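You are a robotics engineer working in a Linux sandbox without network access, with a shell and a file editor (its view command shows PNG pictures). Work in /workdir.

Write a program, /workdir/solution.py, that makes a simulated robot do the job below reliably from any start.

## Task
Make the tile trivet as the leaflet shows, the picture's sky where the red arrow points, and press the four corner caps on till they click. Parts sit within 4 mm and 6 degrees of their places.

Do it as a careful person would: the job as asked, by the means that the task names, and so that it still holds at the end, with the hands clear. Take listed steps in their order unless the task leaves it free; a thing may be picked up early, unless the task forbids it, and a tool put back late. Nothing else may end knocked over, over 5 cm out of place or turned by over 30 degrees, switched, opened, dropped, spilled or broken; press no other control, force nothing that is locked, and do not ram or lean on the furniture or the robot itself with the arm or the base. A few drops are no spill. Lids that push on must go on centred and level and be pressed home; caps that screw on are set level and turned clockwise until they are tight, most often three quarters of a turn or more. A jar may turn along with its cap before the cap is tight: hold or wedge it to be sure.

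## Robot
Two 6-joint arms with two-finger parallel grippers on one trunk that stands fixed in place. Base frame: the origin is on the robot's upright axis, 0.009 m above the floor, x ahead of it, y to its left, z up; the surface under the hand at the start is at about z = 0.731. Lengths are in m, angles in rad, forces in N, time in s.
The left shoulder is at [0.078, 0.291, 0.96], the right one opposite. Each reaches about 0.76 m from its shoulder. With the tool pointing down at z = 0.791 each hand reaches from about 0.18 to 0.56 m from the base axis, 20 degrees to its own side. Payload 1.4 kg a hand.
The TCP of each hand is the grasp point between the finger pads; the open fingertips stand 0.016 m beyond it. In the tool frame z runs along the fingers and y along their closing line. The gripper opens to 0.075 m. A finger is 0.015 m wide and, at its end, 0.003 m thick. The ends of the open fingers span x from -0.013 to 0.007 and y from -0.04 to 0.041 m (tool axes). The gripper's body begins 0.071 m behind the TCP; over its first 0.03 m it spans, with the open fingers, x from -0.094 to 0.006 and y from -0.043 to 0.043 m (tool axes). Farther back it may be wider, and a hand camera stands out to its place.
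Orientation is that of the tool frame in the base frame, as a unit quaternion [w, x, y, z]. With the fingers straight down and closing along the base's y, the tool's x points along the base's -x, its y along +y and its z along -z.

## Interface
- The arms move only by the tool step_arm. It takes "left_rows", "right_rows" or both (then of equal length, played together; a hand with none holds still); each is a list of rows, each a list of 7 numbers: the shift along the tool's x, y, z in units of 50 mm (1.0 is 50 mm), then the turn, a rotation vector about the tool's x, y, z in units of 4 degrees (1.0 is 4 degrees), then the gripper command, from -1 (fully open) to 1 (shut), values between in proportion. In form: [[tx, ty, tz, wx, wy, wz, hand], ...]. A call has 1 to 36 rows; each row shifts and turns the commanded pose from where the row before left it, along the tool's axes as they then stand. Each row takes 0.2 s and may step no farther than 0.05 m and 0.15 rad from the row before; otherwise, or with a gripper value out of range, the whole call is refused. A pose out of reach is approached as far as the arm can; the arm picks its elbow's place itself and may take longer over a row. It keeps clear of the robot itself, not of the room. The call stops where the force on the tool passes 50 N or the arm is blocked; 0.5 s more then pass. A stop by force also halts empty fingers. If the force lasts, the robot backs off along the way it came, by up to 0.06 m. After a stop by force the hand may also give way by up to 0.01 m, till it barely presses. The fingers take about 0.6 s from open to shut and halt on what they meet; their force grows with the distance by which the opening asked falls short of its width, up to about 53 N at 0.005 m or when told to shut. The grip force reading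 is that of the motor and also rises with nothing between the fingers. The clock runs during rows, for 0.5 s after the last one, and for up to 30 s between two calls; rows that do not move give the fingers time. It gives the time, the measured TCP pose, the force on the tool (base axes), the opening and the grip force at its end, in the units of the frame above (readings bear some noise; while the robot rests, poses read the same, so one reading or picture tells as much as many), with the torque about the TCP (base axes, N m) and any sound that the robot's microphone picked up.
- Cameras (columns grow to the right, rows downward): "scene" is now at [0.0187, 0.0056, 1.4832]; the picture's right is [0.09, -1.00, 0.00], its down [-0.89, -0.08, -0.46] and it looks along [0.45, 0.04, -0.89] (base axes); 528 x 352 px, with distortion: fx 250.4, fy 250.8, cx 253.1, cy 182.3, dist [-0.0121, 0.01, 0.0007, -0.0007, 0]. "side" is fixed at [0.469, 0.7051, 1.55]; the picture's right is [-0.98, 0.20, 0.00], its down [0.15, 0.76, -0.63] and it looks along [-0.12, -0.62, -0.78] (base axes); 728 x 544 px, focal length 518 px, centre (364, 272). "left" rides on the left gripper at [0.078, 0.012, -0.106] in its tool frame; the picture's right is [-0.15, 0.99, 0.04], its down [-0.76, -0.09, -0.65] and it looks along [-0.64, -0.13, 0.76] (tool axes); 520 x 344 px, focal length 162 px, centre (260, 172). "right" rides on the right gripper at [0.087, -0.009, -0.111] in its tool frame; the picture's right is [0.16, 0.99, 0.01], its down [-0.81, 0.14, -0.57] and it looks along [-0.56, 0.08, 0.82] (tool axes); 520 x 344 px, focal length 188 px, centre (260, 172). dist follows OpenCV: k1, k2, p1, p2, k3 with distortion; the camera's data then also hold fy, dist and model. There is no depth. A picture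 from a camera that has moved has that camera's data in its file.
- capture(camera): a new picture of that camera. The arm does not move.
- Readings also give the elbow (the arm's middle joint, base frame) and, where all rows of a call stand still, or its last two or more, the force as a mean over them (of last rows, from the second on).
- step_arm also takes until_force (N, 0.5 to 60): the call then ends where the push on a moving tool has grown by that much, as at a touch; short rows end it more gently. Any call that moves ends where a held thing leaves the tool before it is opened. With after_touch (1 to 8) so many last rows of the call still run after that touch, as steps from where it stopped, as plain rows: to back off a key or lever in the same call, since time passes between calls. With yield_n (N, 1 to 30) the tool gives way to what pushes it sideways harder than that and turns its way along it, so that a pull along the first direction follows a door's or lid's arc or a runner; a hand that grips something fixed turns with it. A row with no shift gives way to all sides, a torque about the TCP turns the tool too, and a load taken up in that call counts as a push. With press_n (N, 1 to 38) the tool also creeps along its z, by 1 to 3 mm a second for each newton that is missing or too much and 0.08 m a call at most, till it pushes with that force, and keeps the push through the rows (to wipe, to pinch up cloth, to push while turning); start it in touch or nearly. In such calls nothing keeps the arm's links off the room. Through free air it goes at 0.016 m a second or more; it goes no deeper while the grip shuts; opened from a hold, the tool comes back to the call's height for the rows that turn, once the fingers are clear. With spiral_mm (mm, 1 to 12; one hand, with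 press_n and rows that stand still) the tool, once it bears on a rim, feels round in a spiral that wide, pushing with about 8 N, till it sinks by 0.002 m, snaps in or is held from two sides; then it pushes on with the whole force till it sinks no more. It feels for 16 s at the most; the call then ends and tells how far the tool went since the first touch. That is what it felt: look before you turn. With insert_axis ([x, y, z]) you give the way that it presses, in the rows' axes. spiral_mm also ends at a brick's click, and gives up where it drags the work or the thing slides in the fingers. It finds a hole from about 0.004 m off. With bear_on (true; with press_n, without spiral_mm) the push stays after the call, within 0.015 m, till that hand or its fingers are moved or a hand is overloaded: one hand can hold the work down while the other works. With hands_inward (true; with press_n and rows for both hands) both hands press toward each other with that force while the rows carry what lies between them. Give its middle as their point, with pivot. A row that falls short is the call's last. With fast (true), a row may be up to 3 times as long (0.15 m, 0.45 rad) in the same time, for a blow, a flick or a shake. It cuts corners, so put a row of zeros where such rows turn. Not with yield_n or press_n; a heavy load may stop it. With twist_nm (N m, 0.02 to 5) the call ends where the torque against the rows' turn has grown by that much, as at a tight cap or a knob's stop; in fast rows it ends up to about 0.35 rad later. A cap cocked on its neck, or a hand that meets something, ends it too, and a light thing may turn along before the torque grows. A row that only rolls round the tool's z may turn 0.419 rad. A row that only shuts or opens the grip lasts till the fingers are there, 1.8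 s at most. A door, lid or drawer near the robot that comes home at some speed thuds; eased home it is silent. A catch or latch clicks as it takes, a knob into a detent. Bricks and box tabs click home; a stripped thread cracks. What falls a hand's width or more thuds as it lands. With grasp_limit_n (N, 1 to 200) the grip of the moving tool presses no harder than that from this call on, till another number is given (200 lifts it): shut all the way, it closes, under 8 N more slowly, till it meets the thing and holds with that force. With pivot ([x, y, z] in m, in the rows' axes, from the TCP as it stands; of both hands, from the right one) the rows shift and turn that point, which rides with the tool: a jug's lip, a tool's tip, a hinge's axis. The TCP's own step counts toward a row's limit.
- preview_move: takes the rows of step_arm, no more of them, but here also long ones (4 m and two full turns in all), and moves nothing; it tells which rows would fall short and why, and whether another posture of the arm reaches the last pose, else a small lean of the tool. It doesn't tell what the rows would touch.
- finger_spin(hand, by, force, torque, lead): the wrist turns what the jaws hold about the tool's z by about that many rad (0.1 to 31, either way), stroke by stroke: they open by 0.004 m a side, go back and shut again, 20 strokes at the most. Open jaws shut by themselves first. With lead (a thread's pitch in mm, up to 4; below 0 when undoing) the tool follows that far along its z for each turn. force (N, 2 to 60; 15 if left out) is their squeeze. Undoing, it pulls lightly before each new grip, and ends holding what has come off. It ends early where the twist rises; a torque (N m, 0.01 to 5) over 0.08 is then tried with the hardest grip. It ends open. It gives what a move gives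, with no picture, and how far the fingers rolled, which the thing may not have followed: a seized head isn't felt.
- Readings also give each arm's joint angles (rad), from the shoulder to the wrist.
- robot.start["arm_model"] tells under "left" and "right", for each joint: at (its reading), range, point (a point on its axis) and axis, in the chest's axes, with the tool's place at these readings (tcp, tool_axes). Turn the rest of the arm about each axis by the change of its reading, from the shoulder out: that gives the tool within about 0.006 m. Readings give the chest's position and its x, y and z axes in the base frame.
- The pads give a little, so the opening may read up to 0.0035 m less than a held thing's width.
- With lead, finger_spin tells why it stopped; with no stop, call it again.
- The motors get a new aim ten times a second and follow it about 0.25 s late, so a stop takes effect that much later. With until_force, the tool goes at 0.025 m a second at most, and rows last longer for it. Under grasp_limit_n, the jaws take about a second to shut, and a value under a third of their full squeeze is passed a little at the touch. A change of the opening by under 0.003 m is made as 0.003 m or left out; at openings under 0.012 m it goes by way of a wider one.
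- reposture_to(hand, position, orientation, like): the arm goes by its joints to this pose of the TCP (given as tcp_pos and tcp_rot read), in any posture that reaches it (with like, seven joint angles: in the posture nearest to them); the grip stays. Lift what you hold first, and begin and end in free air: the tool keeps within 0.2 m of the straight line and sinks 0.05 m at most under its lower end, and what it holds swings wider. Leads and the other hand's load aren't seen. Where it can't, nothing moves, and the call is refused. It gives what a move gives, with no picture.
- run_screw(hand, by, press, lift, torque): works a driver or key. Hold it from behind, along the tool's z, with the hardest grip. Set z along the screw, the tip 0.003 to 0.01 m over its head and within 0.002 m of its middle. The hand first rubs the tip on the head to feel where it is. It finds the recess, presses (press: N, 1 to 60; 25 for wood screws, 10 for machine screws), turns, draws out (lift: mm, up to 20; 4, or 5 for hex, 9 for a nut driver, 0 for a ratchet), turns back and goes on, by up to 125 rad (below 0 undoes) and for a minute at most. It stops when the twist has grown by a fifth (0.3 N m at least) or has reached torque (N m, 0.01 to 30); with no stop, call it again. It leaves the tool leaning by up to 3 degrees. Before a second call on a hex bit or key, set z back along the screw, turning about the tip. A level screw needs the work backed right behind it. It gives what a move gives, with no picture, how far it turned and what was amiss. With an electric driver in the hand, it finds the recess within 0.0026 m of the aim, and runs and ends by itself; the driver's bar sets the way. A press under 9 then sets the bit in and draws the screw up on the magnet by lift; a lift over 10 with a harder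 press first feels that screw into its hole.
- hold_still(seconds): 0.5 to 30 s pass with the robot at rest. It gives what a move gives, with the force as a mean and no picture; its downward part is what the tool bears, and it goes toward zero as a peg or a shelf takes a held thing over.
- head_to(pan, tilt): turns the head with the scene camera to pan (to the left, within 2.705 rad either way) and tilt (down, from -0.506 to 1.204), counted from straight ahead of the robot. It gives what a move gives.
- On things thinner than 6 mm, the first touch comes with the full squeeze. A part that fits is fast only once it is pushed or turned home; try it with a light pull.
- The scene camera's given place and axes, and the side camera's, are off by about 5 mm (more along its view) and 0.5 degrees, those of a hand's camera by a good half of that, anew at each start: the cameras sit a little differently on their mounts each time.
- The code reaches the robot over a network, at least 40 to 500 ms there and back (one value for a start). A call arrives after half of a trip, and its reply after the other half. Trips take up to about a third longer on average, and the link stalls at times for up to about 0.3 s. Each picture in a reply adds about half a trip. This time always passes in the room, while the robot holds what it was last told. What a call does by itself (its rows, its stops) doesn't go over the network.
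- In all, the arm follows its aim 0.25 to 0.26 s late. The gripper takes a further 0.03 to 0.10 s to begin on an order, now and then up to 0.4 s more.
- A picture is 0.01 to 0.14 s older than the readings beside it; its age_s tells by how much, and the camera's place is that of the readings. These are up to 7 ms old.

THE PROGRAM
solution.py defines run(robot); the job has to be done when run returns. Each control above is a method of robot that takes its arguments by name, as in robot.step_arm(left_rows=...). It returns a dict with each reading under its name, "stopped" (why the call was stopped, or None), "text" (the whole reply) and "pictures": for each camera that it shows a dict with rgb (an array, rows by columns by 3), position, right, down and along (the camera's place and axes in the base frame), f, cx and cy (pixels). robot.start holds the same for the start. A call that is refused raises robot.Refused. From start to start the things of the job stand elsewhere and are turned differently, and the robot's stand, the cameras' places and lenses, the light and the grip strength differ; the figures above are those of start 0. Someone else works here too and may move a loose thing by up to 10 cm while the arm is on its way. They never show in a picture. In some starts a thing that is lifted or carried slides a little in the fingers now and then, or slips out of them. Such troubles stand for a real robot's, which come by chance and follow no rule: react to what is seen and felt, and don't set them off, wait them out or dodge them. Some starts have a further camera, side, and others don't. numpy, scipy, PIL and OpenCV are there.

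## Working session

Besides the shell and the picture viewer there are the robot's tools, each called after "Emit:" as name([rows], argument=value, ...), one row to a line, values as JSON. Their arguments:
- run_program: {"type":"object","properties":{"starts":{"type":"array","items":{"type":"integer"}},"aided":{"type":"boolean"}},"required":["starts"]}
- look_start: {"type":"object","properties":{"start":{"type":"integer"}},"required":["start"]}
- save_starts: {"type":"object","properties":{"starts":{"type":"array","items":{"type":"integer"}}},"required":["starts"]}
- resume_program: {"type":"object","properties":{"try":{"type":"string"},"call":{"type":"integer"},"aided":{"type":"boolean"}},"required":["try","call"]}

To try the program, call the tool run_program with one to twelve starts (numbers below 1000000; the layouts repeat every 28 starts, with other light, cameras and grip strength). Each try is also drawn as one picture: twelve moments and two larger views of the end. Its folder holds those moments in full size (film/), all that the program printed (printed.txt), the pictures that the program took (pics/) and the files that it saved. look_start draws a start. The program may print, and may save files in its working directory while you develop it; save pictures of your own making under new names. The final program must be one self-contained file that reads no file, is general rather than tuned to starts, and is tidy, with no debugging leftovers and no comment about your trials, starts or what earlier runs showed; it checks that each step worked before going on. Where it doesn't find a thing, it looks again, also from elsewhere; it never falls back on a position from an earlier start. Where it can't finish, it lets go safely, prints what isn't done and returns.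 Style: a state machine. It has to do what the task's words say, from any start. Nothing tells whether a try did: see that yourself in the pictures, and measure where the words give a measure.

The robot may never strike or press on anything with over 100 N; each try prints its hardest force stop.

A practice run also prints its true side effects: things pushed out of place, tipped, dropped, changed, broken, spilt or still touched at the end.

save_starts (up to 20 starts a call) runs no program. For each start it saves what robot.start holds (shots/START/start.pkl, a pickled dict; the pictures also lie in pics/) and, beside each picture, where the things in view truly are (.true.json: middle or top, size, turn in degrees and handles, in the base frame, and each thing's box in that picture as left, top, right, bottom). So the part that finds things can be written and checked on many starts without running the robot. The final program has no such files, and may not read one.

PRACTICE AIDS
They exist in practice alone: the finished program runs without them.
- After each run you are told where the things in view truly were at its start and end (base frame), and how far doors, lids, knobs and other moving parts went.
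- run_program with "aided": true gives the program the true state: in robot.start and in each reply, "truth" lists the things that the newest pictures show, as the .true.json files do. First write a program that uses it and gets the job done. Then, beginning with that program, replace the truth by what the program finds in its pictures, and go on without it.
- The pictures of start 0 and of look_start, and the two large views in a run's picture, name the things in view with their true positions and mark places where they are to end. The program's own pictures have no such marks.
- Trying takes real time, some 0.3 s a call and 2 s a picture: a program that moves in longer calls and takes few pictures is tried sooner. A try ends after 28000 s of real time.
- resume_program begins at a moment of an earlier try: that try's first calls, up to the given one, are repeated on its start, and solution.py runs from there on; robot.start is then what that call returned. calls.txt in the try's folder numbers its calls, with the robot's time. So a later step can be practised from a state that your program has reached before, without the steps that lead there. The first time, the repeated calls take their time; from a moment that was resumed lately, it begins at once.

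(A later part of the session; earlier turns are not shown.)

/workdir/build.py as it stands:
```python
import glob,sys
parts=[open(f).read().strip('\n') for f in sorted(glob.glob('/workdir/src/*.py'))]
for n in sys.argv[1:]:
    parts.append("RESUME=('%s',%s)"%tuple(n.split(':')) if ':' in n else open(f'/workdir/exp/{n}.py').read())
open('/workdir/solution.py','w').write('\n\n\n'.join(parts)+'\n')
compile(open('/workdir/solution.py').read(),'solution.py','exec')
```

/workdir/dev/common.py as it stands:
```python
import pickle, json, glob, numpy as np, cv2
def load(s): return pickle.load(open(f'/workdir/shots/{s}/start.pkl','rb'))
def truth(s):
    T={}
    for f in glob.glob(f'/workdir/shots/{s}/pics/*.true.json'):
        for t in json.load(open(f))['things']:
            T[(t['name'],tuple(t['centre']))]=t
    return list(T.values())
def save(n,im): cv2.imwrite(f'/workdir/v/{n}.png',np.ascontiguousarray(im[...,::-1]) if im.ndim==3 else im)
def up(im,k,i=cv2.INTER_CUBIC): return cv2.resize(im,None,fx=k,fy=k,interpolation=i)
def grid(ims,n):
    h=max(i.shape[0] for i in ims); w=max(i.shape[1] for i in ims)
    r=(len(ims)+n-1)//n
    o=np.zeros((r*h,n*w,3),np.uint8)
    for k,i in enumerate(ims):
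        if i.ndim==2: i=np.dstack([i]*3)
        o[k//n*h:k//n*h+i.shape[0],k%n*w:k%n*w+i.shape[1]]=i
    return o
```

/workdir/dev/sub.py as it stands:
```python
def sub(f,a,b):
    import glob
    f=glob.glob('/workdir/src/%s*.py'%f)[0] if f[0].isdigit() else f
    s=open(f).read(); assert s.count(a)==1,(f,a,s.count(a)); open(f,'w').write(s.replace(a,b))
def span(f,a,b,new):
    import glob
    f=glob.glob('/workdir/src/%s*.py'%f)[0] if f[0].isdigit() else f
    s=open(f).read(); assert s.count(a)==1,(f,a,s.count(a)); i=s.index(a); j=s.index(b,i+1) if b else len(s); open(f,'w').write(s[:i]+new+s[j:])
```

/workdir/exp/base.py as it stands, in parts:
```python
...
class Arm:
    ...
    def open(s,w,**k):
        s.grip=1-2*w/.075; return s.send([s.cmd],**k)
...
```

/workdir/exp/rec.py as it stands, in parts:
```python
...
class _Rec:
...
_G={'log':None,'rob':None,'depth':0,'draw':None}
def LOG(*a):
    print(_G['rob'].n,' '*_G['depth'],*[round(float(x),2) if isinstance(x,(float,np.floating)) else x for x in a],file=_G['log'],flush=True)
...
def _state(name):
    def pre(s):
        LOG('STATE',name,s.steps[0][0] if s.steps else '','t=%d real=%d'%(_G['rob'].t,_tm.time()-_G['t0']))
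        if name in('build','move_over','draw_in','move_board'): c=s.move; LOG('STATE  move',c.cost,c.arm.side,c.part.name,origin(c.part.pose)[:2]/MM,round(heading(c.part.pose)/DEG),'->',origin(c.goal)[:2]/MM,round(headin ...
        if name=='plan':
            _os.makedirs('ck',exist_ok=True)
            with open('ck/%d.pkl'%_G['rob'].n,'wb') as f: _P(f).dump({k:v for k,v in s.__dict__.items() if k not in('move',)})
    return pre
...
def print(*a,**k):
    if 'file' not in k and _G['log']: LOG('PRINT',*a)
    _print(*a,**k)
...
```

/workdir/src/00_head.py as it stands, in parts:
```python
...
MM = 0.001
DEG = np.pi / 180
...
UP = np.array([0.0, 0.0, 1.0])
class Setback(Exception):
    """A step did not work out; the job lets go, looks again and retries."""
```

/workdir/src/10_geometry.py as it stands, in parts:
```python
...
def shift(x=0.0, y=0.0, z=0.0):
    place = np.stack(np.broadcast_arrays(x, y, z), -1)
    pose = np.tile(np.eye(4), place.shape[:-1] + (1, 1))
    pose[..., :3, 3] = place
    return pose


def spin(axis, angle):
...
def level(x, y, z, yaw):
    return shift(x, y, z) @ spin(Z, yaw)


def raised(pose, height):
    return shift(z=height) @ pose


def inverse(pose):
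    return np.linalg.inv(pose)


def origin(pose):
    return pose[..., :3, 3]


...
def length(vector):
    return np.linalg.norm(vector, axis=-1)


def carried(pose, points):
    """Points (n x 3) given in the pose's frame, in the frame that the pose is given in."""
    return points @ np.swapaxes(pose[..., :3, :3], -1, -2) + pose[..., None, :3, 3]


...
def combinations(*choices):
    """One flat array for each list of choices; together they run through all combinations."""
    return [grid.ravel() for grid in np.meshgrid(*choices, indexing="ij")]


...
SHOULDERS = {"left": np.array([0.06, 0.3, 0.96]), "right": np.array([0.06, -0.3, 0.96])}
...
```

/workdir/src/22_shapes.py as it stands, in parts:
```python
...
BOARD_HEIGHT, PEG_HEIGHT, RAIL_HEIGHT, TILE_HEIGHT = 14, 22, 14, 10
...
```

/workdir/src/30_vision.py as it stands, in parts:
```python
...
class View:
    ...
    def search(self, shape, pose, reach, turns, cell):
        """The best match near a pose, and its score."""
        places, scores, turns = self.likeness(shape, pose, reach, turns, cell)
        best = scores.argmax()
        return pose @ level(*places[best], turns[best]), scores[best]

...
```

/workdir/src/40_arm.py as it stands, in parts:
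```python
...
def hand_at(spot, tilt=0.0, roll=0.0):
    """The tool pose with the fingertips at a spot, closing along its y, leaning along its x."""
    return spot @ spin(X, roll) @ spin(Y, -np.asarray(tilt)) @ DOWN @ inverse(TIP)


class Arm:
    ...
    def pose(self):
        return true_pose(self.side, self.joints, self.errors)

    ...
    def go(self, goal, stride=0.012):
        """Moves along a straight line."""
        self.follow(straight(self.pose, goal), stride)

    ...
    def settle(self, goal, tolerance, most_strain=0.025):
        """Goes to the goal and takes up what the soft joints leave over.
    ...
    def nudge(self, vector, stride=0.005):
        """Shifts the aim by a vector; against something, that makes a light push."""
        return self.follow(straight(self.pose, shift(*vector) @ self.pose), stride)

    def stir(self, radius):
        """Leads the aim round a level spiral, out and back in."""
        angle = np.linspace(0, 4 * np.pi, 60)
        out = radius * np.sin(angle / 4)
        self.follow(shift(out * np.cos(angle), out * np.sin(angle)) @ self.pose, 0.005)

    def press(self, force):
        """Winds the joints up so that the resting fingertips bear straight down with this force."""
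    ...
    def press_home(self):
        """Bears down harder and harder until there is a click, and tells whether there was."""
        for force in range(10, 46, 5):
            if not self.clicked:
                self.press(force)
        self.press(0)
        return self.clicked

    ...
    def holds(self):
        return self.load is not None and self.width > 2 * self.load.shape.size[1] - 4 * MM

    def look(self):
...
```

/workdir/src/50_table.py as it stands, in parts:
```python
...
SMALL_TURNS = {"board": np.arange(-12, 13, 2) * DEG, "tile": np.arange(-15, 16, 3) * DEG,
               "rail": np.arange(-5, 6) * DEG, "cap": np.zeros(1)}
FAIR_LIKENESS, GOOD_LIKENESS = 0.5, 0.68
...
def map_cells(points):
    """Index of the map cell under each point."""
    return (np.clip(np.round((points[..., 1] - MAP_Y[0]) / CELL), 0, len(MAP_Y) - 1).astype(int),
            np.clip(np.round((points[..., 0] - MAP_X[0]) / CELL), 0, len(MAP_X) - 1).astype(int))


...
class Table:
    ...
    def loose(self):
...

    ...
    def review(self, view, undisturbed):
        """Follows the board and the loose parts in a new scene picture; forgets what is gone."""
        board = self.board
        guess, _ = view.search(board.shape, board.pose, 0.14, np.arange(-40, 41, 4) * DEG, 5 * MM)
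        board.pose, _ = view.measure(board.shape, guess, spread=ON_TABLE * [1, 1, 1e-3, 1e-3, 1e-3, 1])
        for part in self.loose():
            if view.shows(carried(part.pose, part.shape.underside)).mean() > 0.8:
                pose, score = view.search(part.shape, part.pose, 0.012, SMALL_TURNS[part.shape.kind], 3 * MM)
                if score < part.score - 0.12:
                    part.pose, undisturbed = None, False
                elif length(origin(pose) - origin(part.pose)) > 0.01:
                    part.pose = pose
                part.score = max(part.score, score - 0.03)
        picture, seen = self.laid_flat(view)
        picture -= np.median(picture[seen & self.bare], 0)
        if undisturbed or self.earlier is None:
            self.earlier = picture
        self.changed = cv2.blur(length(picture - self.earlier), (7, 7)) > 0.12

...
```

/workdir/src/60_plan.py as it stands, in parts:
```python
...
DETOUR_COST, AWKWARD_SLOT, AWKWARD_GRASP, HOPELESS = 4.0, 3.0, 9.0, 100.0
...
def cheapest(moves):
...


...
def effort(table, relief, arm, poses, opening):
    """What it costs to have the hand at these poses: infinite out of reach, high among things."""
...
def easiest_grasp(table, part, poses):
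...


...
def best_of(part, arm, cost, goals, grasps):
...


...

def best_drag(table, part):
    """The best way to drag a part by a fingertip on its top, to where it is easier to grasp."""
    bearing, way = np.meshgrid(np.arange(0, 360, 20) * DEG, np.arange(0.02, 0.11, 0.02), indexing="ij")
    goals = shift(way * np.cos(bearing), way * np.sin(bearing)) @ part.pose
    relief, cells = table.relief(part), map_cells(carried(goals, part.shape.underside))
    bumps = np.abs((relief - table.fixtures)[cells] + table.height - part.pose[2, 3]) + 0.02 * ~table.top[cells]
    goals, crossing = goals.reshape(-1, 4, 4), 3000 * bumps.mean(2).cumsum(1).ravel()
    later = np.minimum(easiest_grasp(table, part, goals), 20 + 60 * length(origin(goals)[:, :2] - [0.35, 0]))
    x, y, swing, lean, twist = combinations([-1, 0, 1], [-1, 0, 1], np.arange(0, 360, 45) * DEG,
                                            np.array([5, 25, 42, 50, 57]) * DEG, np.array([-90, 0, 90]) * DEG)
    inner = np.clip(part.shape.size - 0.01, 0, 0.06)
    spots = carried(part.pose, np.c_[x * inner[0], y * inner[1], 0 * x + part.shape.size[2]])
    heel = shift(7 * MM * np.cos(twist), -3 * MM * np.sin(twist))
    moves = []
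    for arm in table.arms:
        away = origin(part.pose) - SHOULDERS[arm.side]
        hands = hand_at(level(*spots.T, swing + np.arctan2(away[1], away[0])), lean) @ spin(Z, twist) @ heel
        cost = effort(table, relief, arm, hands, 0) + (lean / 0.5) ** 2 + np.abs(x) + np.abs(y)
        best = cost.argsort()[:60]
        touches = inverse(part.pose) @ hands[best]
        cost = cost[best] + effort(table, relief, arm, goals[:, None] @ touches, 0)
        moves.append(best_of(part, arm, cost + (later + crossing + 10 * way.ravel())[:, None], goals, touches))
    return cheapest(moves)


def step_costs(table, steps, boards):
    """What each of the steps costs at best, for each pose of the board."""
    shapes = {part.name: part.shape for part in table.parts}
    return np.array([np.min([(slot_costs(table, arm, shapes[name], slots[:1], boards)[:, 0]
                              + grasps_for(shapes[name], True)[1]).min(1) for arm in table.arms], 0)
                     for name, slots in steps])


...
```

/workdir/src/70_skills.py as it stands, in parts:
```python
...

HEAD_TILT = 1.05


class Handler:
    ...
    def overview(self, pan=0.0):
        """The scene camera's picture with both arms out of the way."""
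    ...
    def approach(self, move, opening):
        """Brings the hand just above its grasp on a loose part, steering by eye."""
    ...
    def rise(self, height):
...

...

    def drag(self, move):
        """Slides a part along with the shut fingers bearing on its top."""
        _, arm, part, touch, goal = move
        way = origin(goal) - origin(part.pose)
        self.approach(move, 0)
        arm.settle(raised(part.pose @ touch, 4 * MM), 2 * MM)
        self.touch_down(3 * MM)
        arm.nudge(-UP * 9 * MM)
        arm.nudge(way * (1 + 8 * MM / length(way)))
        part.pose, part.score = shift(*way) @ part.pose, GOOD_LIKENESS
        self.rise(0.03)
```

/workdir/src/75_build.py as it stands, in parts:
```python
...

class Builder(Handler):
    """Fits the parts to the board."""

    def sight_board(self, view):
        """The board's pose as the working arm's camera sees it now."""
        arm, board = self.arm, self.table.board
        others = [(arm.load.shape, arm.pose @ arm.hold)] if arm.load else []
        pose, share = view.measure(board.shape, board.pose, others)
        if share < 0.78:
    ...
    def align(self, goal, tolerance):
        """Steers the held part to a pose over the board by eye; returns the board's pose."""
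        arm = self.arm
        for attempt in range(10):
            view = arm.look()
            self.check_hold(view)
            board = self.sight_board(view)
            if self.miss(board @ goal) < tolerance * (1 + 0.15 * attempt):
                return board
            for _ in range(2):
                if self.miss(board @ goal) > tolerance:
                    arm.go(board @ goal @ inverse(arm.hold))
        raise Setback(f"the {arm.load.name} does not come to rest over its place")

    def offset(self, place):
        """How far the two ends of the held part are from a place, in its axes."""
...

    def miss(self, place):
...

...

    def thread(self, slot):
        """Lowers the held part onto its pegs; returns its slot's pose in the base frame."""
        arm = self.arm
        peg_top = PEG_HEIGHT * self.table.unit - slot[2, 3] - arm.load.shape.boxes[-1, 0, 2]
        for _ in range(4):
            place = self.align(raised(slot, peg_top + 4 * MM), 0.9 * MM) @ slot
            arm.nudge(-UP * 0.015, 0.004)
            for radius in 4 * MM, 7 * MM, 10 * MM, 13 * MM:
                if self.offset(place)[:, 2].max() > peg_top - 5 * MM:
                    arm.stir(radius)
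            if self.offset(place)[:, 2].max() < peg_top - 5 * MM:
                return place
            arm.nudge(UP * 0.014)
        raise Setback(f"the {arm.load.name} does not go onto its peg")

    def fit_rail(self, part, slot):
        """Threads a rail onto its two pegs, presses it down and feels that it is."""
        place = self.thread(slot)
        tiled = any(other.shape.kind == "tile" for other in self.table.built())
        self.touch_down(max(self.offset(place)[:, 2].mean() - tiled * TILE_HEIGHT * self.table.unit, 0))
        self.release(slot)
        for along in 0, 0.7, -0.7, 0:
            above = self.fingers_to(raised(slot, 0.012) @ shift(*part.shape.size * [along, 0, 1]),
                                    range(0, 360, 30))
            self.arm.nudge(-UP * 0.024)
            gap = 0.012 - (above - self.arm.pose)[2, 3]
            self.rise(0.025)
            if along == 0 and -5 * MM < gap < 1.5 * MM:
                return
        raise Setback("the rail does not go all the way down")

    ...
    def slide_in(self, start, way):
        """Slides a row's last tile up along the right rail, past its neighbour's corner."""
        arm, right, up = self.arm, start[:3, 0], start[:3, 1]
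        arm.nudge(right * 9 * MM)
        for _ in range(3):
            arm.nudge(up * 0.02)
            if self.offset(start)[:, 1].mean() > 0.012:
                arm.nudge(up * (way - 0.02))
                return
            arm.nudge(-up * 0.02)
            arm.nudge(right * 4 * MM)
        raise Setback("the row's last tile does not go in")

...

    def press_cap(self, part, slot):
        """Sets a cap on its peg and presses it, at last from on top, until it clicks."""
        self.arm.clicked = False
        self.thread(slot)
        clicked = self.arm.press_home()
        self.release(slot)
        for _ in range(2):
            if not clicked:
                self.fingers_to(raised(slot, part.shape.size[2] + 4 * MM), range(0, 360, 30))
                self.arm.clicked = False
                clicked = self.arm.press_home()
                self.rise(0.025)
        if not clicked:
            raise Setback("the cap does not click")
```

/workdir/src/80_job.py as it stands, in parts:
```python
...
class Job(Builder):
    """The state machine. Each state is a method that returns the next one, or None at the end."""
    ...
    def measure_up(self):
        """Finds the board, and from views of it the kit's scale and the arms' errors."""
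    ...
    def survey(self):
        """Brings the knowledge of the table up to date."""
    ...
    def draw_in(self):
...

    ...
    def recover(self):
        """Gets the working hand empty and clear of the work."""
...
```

View /workdir/v/a.png

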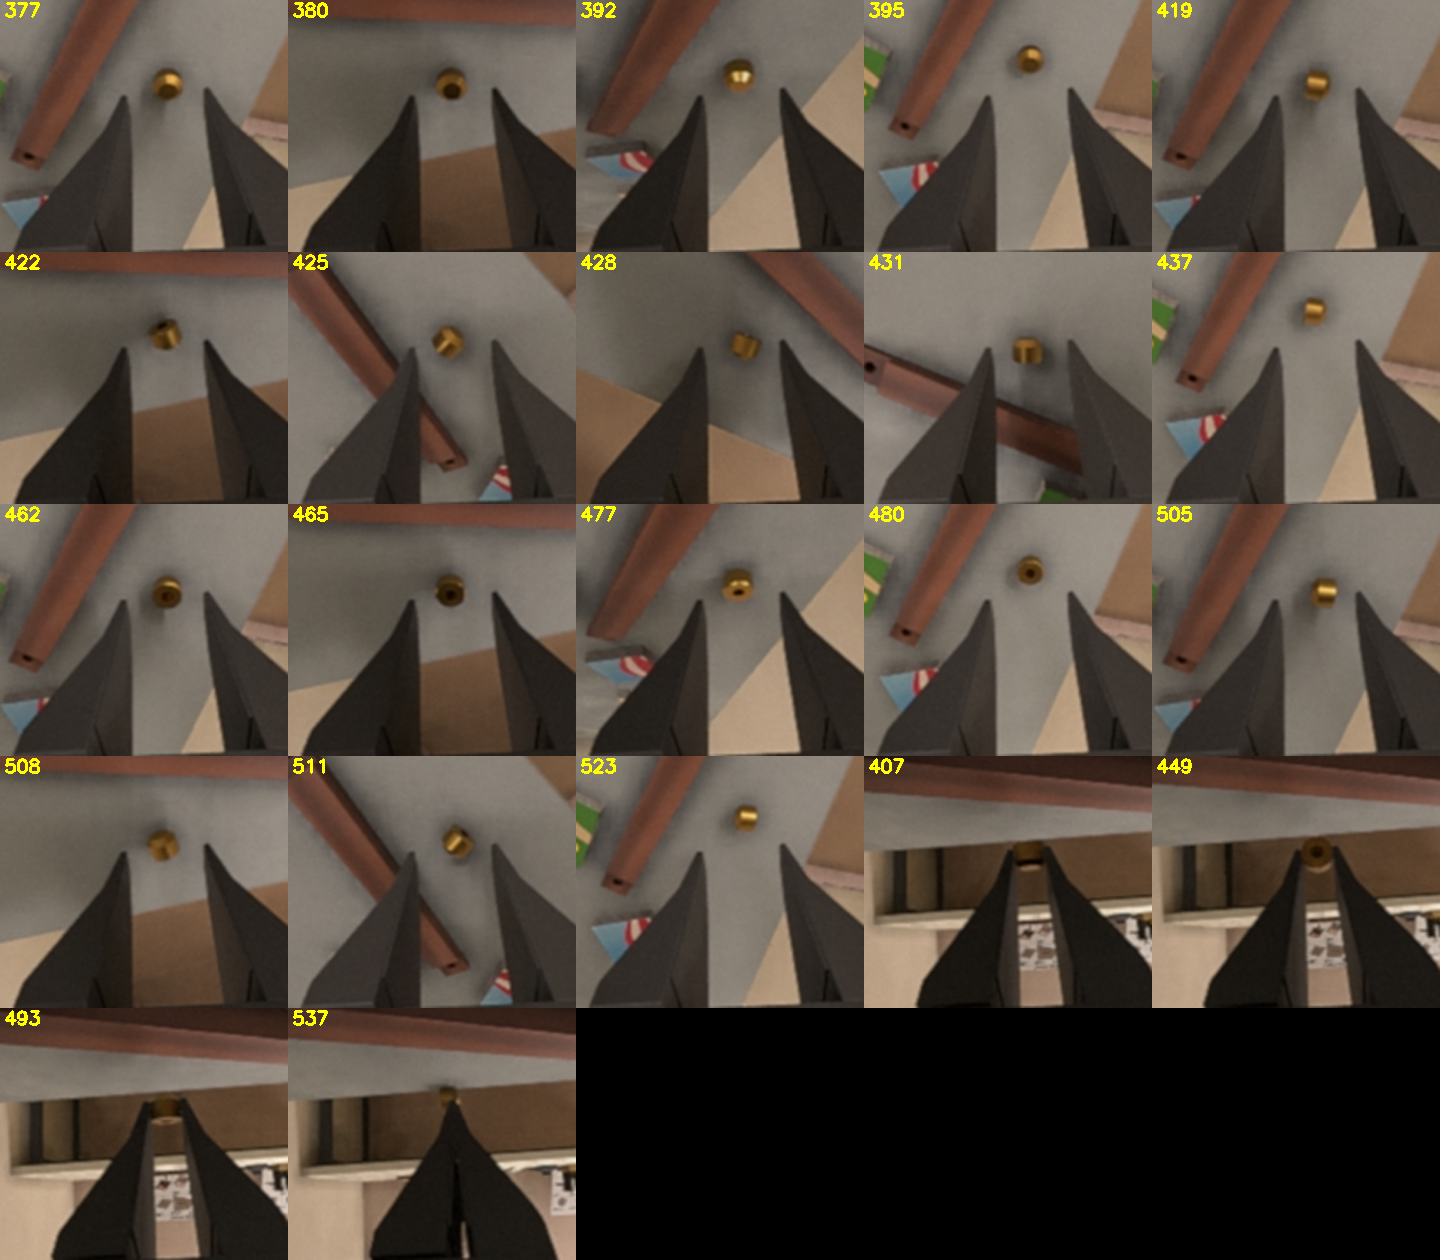

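```bash
cd /workdir && cat > /tmp/ed1.py <<'EOF'
import sys; sys.path.insert(0,'/workdir/dev')
from sub import *
span('75','    def thread(self, slot):','    def fit_rail(','''    def thread(self, slot):
        """Lowers the held rail onto its pegs; returns its slot's pose in the base frame."""
        arm = self.arm
        peg_top = PEG_HEIGHT * self.table.unit - arm.load.shape.boxes[-1, 0, 2]
        for _ in range(4):
            place = self.align(raised(slot, peg_top + 4 * MM), 0.9 * MM) @ slot
            arm.nudge(-UP * 0.015, 0.004)
            for radius in 4 * MM, 7 * MM, 10 * MM, 13 * MM:
                if self.offset(place)[:, 2].max() > peg_top - 5 * MM:
                    arm.stir(radius)
            if self.offset(place)[:, 2].max() < peg_top - 5 * MM:
                return place
            arm.nudge(UP * 0.014)
        raise Setback("the rail does not go onto its pegs")

''')
span('75','    def press_cap(self, part, slot):','        clicked = self.arm.press_home()\n        self.release','''    def peck(self, slot):
        """Dabs the held cap down where its peg most likely is, until it drops over it."""
        arm, hover, on_top = self.arm, shift(z=0.012), 6.5 * MM
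        grid = np.arange(-4.5, 5, 0.5) * MM
        spots = np.c_[tuple(combinations(grid, grid))]
        chance = 1 / (1 + (length(spots) / (3 * MM)) ** 2) ** 2
        for attempt in range(MOST_PECKS):
            if attempt % 4 == 0:
                place = self.align(slot @ hover, 1.5 * MM) @ slot
            aim = place @ shift(*spots[chance.argmax()])
            self.steer(aim @ hover, 0.9 * MM, 4)
            arm.go(raised(aim, 2 * MM) @ inverse(arm.hold), 0.004)
            chance *= 1 - 0.8 * np.exp(-(length(spots - self.offset(place).mean(0)[:2]) / (1.8 * MM)) ** 2)
            arm.press(4)
            x, y, height = self.offset(place).mean(0)
            if arm.clicked or height < on_top - 3.5 * MM and np.hypot(x, y) < 6 * MM and arm.holds():
                return
            on_top = np.clip(height, on_top, 0.01)
            arm.press(0)
            arm.nudge(origin(hover))
        raise Setback("the cap does not go onto its peg")

    def press_cap(self, part, slot):
        """Sets a cap on its peg and presses it, at last from on top, until it clicks."""
        self.arm.clicked = False
        self.peck(slot)
''')
sub('75','''            for _ in range(2):
                if self.miss(board @ goal) > tolerance:
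                    arm.go(board @ goal @ inverse(arm.hold))
        raise Setback(f"the {arm.load.name} does not come to rest over its place")
''','''            self.steer(board @ goal, tolerance, 2)
        raise Setback(f"the {arm.load.name} does not come to rest over its place")

    def steer(self, place, tolerance, tries):
        """Brings the held part to a place by the arm's readings."""
        for _ in range(tries):
            if self.miss(place) > tolerance:
                self.arm.go(place @ inverse(self.arm.hold))
''')
sub('75','class Builder(Handler):','MOST_PECKS = 20\n\n\nclass Builder(Handler):')
sub('75','''        arm.nudge(right * 9 * MM)
        for _ in range(3):
            arm.nudge(up * 0.02)
''','''        for sideways in np.array([9, -4, -2, -2, 6, 4]) * MM:
            arm.nudge(right * sideways)
            arm.nudge(up * 0.02)
''')
sub('75','''            arm.nudge(right * 4 * MM)
''','')
sub('50','part.pose, 0.012, SMALL_TURNS','part.pose, 0.021, SMALL_TURNS')
sub('50','origin(part.pose)) > 0.01:','origin(part.pose)) > 0.018:')
EOF
python /tmp/ed1.py; for r in 017_start0 018_start18 018_start3 018_start13 018_start5; do echo == $r; ./lg $r 0 99999 'PRINT|STATE finish|STATE inspect|STATE draw' | awk '{$1=$1};1' | cut -c1-90 | head -40; done; cat dev/lib.py dev/w.py
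```

```text
== 017_start0
224 PRINT Setback: the long rail does not come to rest over its place
505 STATE inspect tile 1 of row 2 t=683 real=594
508 PRINT The tile 2 of row 1 has shifted.
508 PRINT The tile 3 of row 1 has shifted.
508 PRINT The tile 4 of row 1 has shifted.
769 STATE inspect tile 1 of row 3 t=1037 real=841
772 PRINT The tile 2 of row 1 has shifted.
772 PRINT The tile 3 of row 1 has shifted.
772 PRINT The tile 4 of row 1 has shifted.
772 PRINT The tile 2 of row 2 has shifted.
772 PRINT The tile 3 of row 2 has shifted.
859 PRINT Setback: the board is not where it was
870 STATE inspect tile 2 of row 3 t=1188 real=936
873 PRINT The tile 1 of row 1 has shifted.
873 PRINT The tile 2 of row 1 has shifted.
873 PRINT The tile 3 of row 1 has shifted.
873 PRINT The tile 4 of row 1 has shifted.
873 PRINT The tile 2 of row 2 has shifted.
873 PRINT The tile 3 of row 2 has shifted.
873 PRINT The tile 1 of row 3 has shifted.
976 PRINT Setback: the board is not where it was
987 STATE inspect tile 4 of row 3 t=1349 real=1086
990 PRINT The tile 2 of row 1 has shifted.
990 PRINT The tile 3 of row 1 has shifted.
990 PRINT The tile 4 of row 1 has shifted.
990 PRINT The tile 1 of row 2 has shifted.
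990 PRINT The tile 3 of row 2 has shifted.
1017 PRINT Setback: the row's last tile does not go in
1022 PRINT Setback: stopped in row 5 (left hand): the held thing left the tool; the comman
1027 STATE inspect tile 4 of row 3 t=1410 real=1147
1030 PRINT The tile 2 of row 1 has shifted.
1030 PRINT The tile 3 of row 1 has shifted.
1030 PRINT The tile 4 of row 1 has shifted.
1030 PRINT The tile 1 of row 2 has shifted.
1030 PRINT The tile 2 of row 2 has shifted.
1030 PRINT The tile 3 of row 2 has shifted.
1079 STATE inspect long rail t=1480 real=1225
1082 PRINT The tile 2 of row 1 has shifted.
1082 PRINT The tile 3 of row 1 has shifted.
1082 PRINT The tile 4 of row 1 has shifted.
== 018_start18
491 STATE inspect tile 1 of row 2 t=758 real=655
691 STATE inspect tile 1 of row 3 t=1051 real=919
866 STATE inspect long rail t=1304 real=1159
988 PRINT Setback: the cap does not click
993 STATE inspect cap t=1536 real=1462
1090 PRINT Setback: the cap is not where it was seen
1111 PRINT Setback: the cap is not where it was seen
1151 PRINT Setback: no cap in sight
1190 PRINT Setback: the cap is not where it was seen
1231 PRINT Setback: the cap is not where it was seen
1274 PRINT Setback: the cap is not where it was seen
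1312 PRINT Setback: no cap in sight
1348 PRINT Setback: cannot get at the cap
1384 PRINT Setback: no cap in sight
1423 PRINT Setback: the cap is not where it was seen
1464 PRINT Setback: the cap is not where it was seen
1507 PRINT Setback: the cap is not where it was seen
1507 PRINT Not done: cap
== 018_start3
191 PRINT Setback: the hand does not get over the short rail
201 PRINT Setback: the hand does not get over the short rail
412 STATE draw_in tile 3 of row 1 t=617 real=536
570 STATE inspect tile 1 of row 2 t=846 real=727
760 STATE inspect tile 1 of row 3 t=1118 real=974
806 STATE draw_in tile 2 of row 3 t=1191 real=1040
830 STATE draw_in tile 2 of row 3 t=1228 real=1071
1018 STATE inspect long rail t=1496 real=1313
1187 PRINT Setback: the cap does not click
1195 PRINT Setback: the cap is not where it was seen
1202 STATE inspect cap t=1784 real=1643
1315 PRINT Setback: the cap does not click
1339 STATE inspect cap t=2010 real=1902
1409 PRINT Setback: the cap does not go onto its peg
1420 STATE inspect cap t=2161 real=2102
1493 PRINT Setback: the cap does not go onto its peg
1505 STATE inspect cap t=2316 real=2322
1623 PRINT Setback: the cap does not click
1631 PRINT Setback: the cap is not where it was seen
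1669 STATE inspect cap t=2588 real=2645
1682 PRINT Setback: the cap is not where it was seen
1725 PRINT Setback: the cap is not where it was seen
1768 PRINT Setback: the cap is not where it was seen
1813 PRINT Setback: the cap is not where it was seen
1862 PRINT Setback: the cap is not where it was seen
1905 PRINT Setback: the cap is not where it was seen
1949 PRINT Setback: the cap is not where it was seen
1949 PRINT Not done: cap, cap
== 018_start13
99 PRINT Setback: stopped in row 7 (right hand): the held thing left the tool; the command
269 PRINT Setback: the tile 1 of row 1 is not where it was seen
523 STATE inspect tile 1 of row 2 t=715 real=633
569 PRINT Setback: stopped in row 5 (right hand): the held thing left the tool; the comman
574 STATE draw_in tile 1 of row 2 t=787 real=689
623 PRINT Setback: stopped in row 7 (right hand): the held thing left the tool; the comman
682 STATE draw_in tile 2 of row 2 t=945 real=826
853 STATE inspect tile 1 of row 3 t=1179 real=1038
891 PRINT Setback: stopped in row 3 (right hand): the held thing left the tool; the comman
939 STATE draw_in tile 2 of row 3 t=1301 real=1142
1100 PRINT Setback: the row's last tile does not go in
1112 STATE inspect tile 4 of row 3 t=1542 real=1371
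1164 STATE inspect long rail t=1608 real=1456
1335 STATE draw_in cap t=1853 real=1746
1351 STATE draw_in cap t=1880 real=1766
1374 STATE draw_in cap t=1910 real=1790
1390 STATE draw_in cap t=1941 real=1813
1407 STATE draw_in cap t=1968 real=1836
1422 STATE draw_in cap t=1995 real=1857
1441 STATE draw_in cap t=2024 real=1880
1461 STATE draw_in cap t=2055 real=1904
1483 STATE draw_in cap t=2088 real=1930
1505 STATE draw_in cap t=2120 real=1955
1526 STATE draw_in cap t=2153 real=1981
1544 STATE draw_in cap t=2183 real=2009
1559 STATE draw_in cap t=2213 real=2031
1579 STATE draw_in cap t=2248 real=2058
1595 STATE draw_in cap t=2275 real=2082
1612 STATE draw_in cap t=2307 real=2106
1626 STATE draw_in cap t=2338 real=2129
1641 STATE draw_in cap t=2369 real=2152
1655 STATE draw_in cap t=2400 real=2174
1676 STATE draw_in cap t=2436 real=2202
1690 STATE draw_in cap t=2466 real=2225
1710 STATE draw_in cap t=2500 real=2250
1727 STATE draw_in cap t=2533 real=2276
1744 STATE draw_in cap t=2563 real=2297
1760 STATE draw_in cap t=2595 real=2320
1774 STATE draw_in cap t=2626 real=2345
1788 STATE draw_in cap t=2657 real=2367
== 018_start5
493 STATE inspect tile 1 of row 2 t=852 real=718
707 STATE inspect tile 1 of row 3 t=1193 real=1015
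921 STATE inspect long rail t=1533 real=1323
1098 PRINT Setback: the cap does not come to rest over its place
1111 STATE inspect cap t=1829 real=1630
1183 PRINT Setback: the cap does not click
1209 STATE inspect cap t=2030 real=1909
1289 PRINT Setback: the cap does not click
1317 STATE inspect cap t=2239 real=2199
1406 STATE finish t=2410 real=2382
1414 PRINT Not done: the tile 1 of row 3 is out of its place
import glob,sys,os,pickle,json,time
for _f in sorted(glob.glob('/workdir/src/*.py')): exec(compile(open(_f).read(),_f,'exec'))
from common import load,truth,save,up,grid
np.set_printoptions(precision=2,suppress=True,linewidth=200)
from lib import *
from t5 import Fake
names='sun cloud balloon birds peak ridge basket house swan boat fir path'.split()
def runs(): return sorted(glob.glob('/workdir/runs/*/over.pkl'),key=lambda f:int(f.split('start')[1].split('/')[0]))
def world(f):
    d=pickle.load(open(f,'rb')); tr=list({(t['name'],tuple(t['centre'])):t for _,q in d for t in (q['things'] if isinstance(q,dict) else q)}.values())
    b=[t for t in tr if 'board' in t['name']][0]; k=(b['size'][0]+b['size'][1])/.436; z=b['foot_top_z'][0]
    B=level(*b['centre'][:2],z+.014*k,b['yaw']*DEG)
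    T=Table([Arm(Fake(),h) for h in SHOULDERS],k,B)
    for a in T.arms: a.mount=shift(.083,0,-.108)
    s=View(d[0][0],camera_pose(d[0][0])); err=inverse(s.pose)@B@inverse(find_board(s,T.board.shape,.749))@s.pose
    V=[View(p,camera_pose(p)@err) for p,_ in d]
    T.find_surface(V[0]); T.review(V[0],True); T.discover(V[:1],GOOD_LIKENESS); m1=len(T.missing())
    if m1: T.discover(V,GOOD_LIKENESS)
    m2=len(T.missing())
    if m2: T.discover(V,FAIR_LIKENESS)
    return T,V,tr,(m1,m2,len(T.missing()))
if __name__=='__main__':
  for f in runs():
    T,V,tr,m=world(f); o=[]
    for i,p in enumerate(T.parts):
        if p.pose is None: o.append('MISSING '+p.name); continue
        c=[t for t in tr if t['name']==(names[i]+' tile' if i<12 else p.name)]
        if c and min(length(origin(p.pose)[:2]-t['centre'][:2]) for t in c)>.015: o.append('WRONG '+p.name)
        e=easiest_grasp(T,p,p.pose[None])[0]
        if p.name=='cap': o.append('%d,%d:r%d c%.0f'%(*origin(p.pose)[:2]/MM,min(length((origin(p.pose)-s)[:2]) for s in SHOULDERS.values())/MM,e))
        elif e>6: o.append('%s c%.0f'%(p.name[:5],e))
    print(f.split('/')[-2],m,'min %.2f'%min(p.score for p in T.loose()),' | '.join(o),flush=True)
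```

```bash
cd /workdir && ./lg 018_start13 1335 1351 | grep -v -E 'search|fit'; ./lg 018_start3 806 850 | grep -v -E 'search|fit'; cd dev; sed -i 's/^    print(f.split.*/    print(f.split("\/")[-2],m," | ".join(x for x in o if not x[0].isdigit() or int(x.split(":r")[1].split()[0])>560),flush=True)/' w.py; time python w.py
```

```text
1335 STATE plan cap t=1853 real=1745
1335 STATE draw_in cap t=1853 real=1746
1335 STATE move 3.95 right cap [662 -22] 0 -> [605.6 -42.5] 0 tilt -0.0
1335 drag
1335 travel right [650.3 -27.4 818.6] [0.4 1.1 1.1 0.2 0.1 -1.5]
1337 go [0.9 1.1 2.6] left [-0.1 -0.7 2] [0.1 0.2 0]
1339 go [-0.6 0.6 -26.8] left [-0.2 -0.4 -2.7] [-0.1 -0.2 0]
1341 go [-1.6 -0.1 -14.9] left [1.8 -1.8 1.5] [-0.2 -0.3 -0.3]
1342 go [1.8 -1.8 1.5] left [-1.6 -0.2 0.1] [0.3 0.3 0.3]
1342 touch_down
1343 nudge [0 0 -5] -> [0.5 -0.8 -2.9] [-0.1 -0.1 0] [-0.8 0.2 0.2]
1344 nudge [0 0 -2] -> [0.6 0.2 -0.9] [-0.2 0.1 0.1] [-0.6 -0.9 0.4]
1345 nudge [0 0 -2] -> [1.2 0.5 -0.2] [-0.4 0 0] [-0.9 0.7 -0.1]
1346 nudge [0 0 -9] -> [4.4 1.6 -0.7] [-1.4 -0.1 -0.1] [0.7 0.4 0.5]
1347 nudge [-63.9 -23.3 0] -> [-68.1 -25.9 -9] [1.7 -0.1 0.3] [2.7 -0.2 -0.7]
1348 go [0 0 30] left [1.5 0.6 4.3] [-0.4 0.1 -0.1]
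1348 STATE survey cap t=1874 real=1761
1348 travel right [200 -560 976] [-1.1 0.3 1.6 1.3 0 0]
1350 go [-3.7 1.2 -0.7] left [0.5 1.3 -2.3] [-0.1 0.5 0]
1351 FOUND 1 0.68 cap 661,-22,0 0 0.82
1351 STATE plan cap t=1880 real=1765
1351 STATE draw_in cap t=1880 real=1766
1351 STATE move 3.95 right cap [662 -22] 0 -> [605.6 -42.5] 0 tilt -0.0
1351 drag
1351 travel right [650.3 -27.4 818.6] [0.4 1.1 1.1 0.2 0.1 -1.5]
806 STATE plan tile 2 of row 3 t=1191 real=1040
806 STATE draw_in tile 2 of row 3 t=1191 real=1040
806 STATE move 6.35 right tile 2 of row 3 [770 -210] -66 -> [690 -210] -66 tilt -0.0
806 drag
806 travel right [755.9 -211.8 794.8] [0.1 1.3 0.8 0.1 0.1 -1.5]
808 go [-0.5 3.3 -0.5] left [-0.2 -1.2 -0.3] [0 -0.4 -0.2]
810 go [1.4 2.7 -30.9] left [1.6 1 1.7] [-0.3 0 0]
812 go [2.2 0.9 2] left [-0.8 -0.9 -1.7] [0.5 -0.1 0.2]
814 go [-0.7 -0.5 -12.1] left [0.3 -0.3 -1] [-0.1 0.1 -0.2]
814 touch_down
815 nudge [0 0 -5] -> [2.9 0.1 -0.3] [-0.5 0 0] [-1.8 0 1]
816 nudge [0 0 -2] -> [1.4 0.3 -0.6] [-0.4 -0.1 0] [-2.8 0.6 1.1]
817 nudge [0 0 -2] -> [0.2 0.4 0.3] [-0.1 0.1 -0.1] [0 0.5 0.1]
818 nudge [0 0 -9] -> [4.4 0.6 -0.5] [-1.4 0.1 -0.1] [-0.1 -0.6 0.9]
819 nudge [-88 0 0] -> [-91.3 -2.1 -9.9] [1.4 -0.2 0.3] [2.3 -0.1 -0.9]
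820 go [0 0 30] left [2.4 -0.4 4.6] [-0.8 -0.1 0]
821 go [2.4 -0.4 4.6] left [2 -0.7 1.8] [-0.5 -0.2 0.1]
821 STATE survey tile 2 of row 3 t=1215 real=1058
821 travel right [200 -560 976] [-1.1 0.2 1.6 1.3 0 0]
823 go [0.5 -0.8 -0.6] left [0.3 0.3 -1.2] [0.4 0.1 0]
824 FOUND 1 0.68 t2r3 none
824 STATE look_around tile 2 of row 3 t=1220 real=1063
830 FOUND 3 0.68 t2r3 766,-214,0 -65 0.50
830 STATE plan tile 2 of row 3 t=1228 real=1070
830 STATE draw_in tile 2 of row 3 t=1228 real=1071
830 STATE move 5.73 right tile 2 of row 3 [766 -214] -66 -> [686 -214] -66 tilt -0.0
830 drag
830 travel right [751.9 -215.7 794.8] [0 1.3 0.9 0 0.1 -1.5]
832 go [0.4 0.9 0.2] left [-0.7 0.3 -0.3] [0 0.1 0]
834 go [-2.7 8 -30.7] left [1.1 0.3 1.1] [-0.3 0.2 0.3]
836 go [0.5 0.5 -9.8] left [-1.5 -0.3 -0.3] [0.2 -0.2 -0.2]
836 touch_down
837 nudge [0 0 -5] -> [1.9 0.2 0.1] [-0.6 0 0] [-1.1 0 0.6]
838 nudge [0 0 -2] -> [1.6 0.2 -0.6] [-0.6 0 0.1] [-1.7 0.1 1.3]
839 nudge [0 0 -2] -> [1.1 -0.2 0] [-0.3 -0.1 0] [-2.2 0.5 1.2]
840 nudge [0 0 -9] -> [3.8 0.4 -0.5] [-1.2 0 0] [-0.3 0.1 1.1]
841 nudge [-88 0 0] -> [-86.5 -1.5 -0.4] [-0.1 0.1 0.2] [2.4 0.5 -0.7]
842 go [0 0 30] left [7.9 -0.6 14.5] [-2.4 0 -0.1]
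843 go [7.9 -0.6 14.5] left [2.1 -1.7 1.4] [-0.4 -0.2 0.2]
843 STATE survey tile 2 of row 3 t=1252 real=1088
843 travel right [200 -560 976] [-1.1 0.2 1.6 1.3 0 0]
845 go [0.7 -1.3 1.4] left [0.3 0.3 -0.6] [0 0.2 -0.3]
846 STATE plan tile 2 of row 3 t=1257 real=1093
846 STATE move_over tile 2 of row 3 t=1257 real=1093
846 STATE move 6.56 right tile 2 of row 3 [683.4 -206] -66 -> [360 -100] -150 tilt -38.0
846 pick
846 travel right [674.7 -209.9 796] [0.1 1.1 0.9 0.4 0.2 0.2]
848 go [0.4 -1.8 -4.3] left [0.9 -1.7 1.6] [0.3 -0.2 0.4]
850 go [3.7 -0.9 -29.2] left [0.4 2.2 0.1] [-0.1 -0.3 -0.2]
019_start1 (0, 0, 0) 
019_start2 (0, 0, 0) 
019_start4 (0, 0, 0) 
019_start6 (0, 0, 0) 
019_start7 (0, 0, 0) 
019_start8 (0, 0, 0) 626,-131:r590 c1
019_start9 (0, 0, 0) 
019_start11 (0, 0, 0) tile  cinf
019_start12 (0, 0, 0) 
019_start14 (0, 0, 0) tile  cinf
020_start16 (0, 0, 0) 
020_start17 (0, 0, 0) 601,114:r572 c1
020_start19 (0, 0, 0) 638,-278:r578 c1
020_start20 (0, 0, 0) 
020_start22 (0, 0, 0) short cinf | 594,545:r587 c1
020_start23 (0, 0, 0) 669,-102:r641 c2
020_start24 (0, 0, 0) 
020_start25 (0, 0, 0) 
020_start26 (0, 0, 0) 
020_start27 (0, 0, 0) 649,-326:r590 c1 | 634,110:r604 c2
real	5m27.907s
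user	5m54.910s
sys	0m1.529s
```

```bash
cd /workdir && cat > /tmp/ed2.py <<'EOF'
import sys; sys.path.insert(0,'/workdir/dev')
from sub import *
span('60','def best_drag(table, part):','def step_costs','''def touches_for(part, outward):
    """Tool poses with a shut fingertip on the part's top, the way each leans, and what it costs.

    A cap is too small for that: the fingertip goes over it and hooks behind it.
    """
    size, hooked = part.shape.size, part.shape.kind == "cap"
    spots, twists = ([0], [-90, 90]) if hooked else ([-1, 0, 1], [-90, 0, 90])
    x, y, swing, lean, twist = combinations(spots, spots, outward + np.arange(0, 360, 20) * DEG,
                                            np.array([5, 25, 42, 50, 57]) * DEG, np.array(twists) * DEG)
    inner = np.clip(size - 0.01, 0, 0.06)
    spots = level(*carried(part.pose, np.c_[x * inner[0], y * inner[1], 0 * x + size[2]]).T, swing)
    if hooked:
        spots = spots @ shift(size[0] + 2 * MM + 4 * MM * np.tan(lean), 0, -7 * MM)
    heel = shift(7 * MM * np.cos(twist), -3 * MM * np.sin(twist))
    return hand_at(spots, lean) @ spin(Z, twist) @ heel, swing, (lean / 0.5) ** 2 + np.abs(x) + np.abs(y)


def best_drag(table, part):
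    """The best way to drag a part with a fingertip, to where it is easier to grasp."""
    bearing, way = np.meshgrid(np.arange(0, 360, 20) * DEG, np.arange(0.02, 0.11, 0.02), indexing="ij")
    goals = shift(way * np.cos(bearing), way * np.sin(bearing)) @ part.pose
    relief, cells = table.relief(part), map_cells(carried(goals, part.shape.underside))
    bumps = np.abs((relief - table.fixtures)[cells] + table.height - part.pose[2, 3]) + 0.02 * ~table.top[cells]
    goals, crossing = goals.reshape(-1, 4, 4), 3000 * bumps.mean(2).cumsum(1).ravel()
    later = np.minimum(easiest_grasp(table, part, goals), 20 + 60 * length(origin(goals)[:, :2] - [0.35, 0]))
    moves = []
    for arm in table.arms:
        away = origin(part.pose) - SHOULDERS[arm.side]
        hands, swing, cost = touches_for(part, np.arctan2(away[1], away[0]))
        cost += effort(table, relief, arm, hands, 0)
        best = cost.argsort()[:60]
        touches = inverse(part.pose) @ hands[best]
        cost = cost[best] + effort(table, relief, arm, goals[:, None] @ touches, 0)
        if part.shape.kind == "cap":
            cost += 40 * (1 + np.cos(bearing.reshape(-1, 1) - swing[best]))
        moves.append(best_of(part, arm, cost + (later + crossing + 10 * way.ravel())[:, None], goals, touches))
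    return cheapest(moves)


''')
span('70','    def drag(self, move):',None,'''    def drag(self, move):
        """Slides a part along with the shut fingers, which bear on its top unless they hook it."""
        _, arm, part, touch, goal = move
        way = origin(goal) - origin(part.pose)
        self.approach(move, 0)
        arm.settle(raised(part.pose @ touch, 1 * MM), 2 * MM)
        if part.shape.kind != "cap":
            arm.press(DRAG_FORCE)
        arm.nudge(way * (1 + 8 * MM / length(way)))
        arm.press(0)
        part.pose, part.score = shift(*way) @ part.pose, GOOD_LIKENESS
        self.rise(0.03)
''')
sub('70','HEAD_TILT = 1.05\n','HEAD_TILT = 1.05\nDRAG_FORCE = 3.0\n')
EOF
python /tmp/ed2.py; cat > exp/e9.py <<'EOF'
def run(robot):
    _G['log']=open('log.txt','w'); _G['t0']=_tm.time(); _G['rob']=rob=_Rec(robot,0)
    job=Job(rob); job.measure_up(); job.survey(); _state('plan')(job); T=job.table
    far=[p for p in T.loose() if easiest_grasp(T,p,p.pose[None])[0]>AWKWARD_GRASP]
    far+=[p for p in sorted([p for p in T.loose() if p.name=='cap'],key=lambda p:-min(length((origin(p.pose)-s)[:2]) for s in SHOULDERS.values()))[:2] if p not in far]
    for p in far:
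      for i in range(3):
        try:
            job.move=best_drag(T,p); a=origin(p.pose).copy(); job.draw_in(); job.arm.look()
        except (Setback,robot.Refused) as e: print(e); job.recover()
        st=job.survey()
        if st==job.look_around: st()
        if p.pose is None: break
        q,s=job.overview().search(p.shape,p.pose,.02,SMALL_TURNS[p.shape.kind],2*MM)
        LOG('DRAGGED',p.name,a/MM,origin(job.move.goal)/MM,origin(q)/MM,s,'lean',np.arccos(-(p.pose@job.move.grasp)[2,2])/DEG)
        if easiest_grasp(T,p,p.pose[None])[0]<AWKWARD_GRASP: break
EOF
python build.py rec e9
```

```text
(no output)
```

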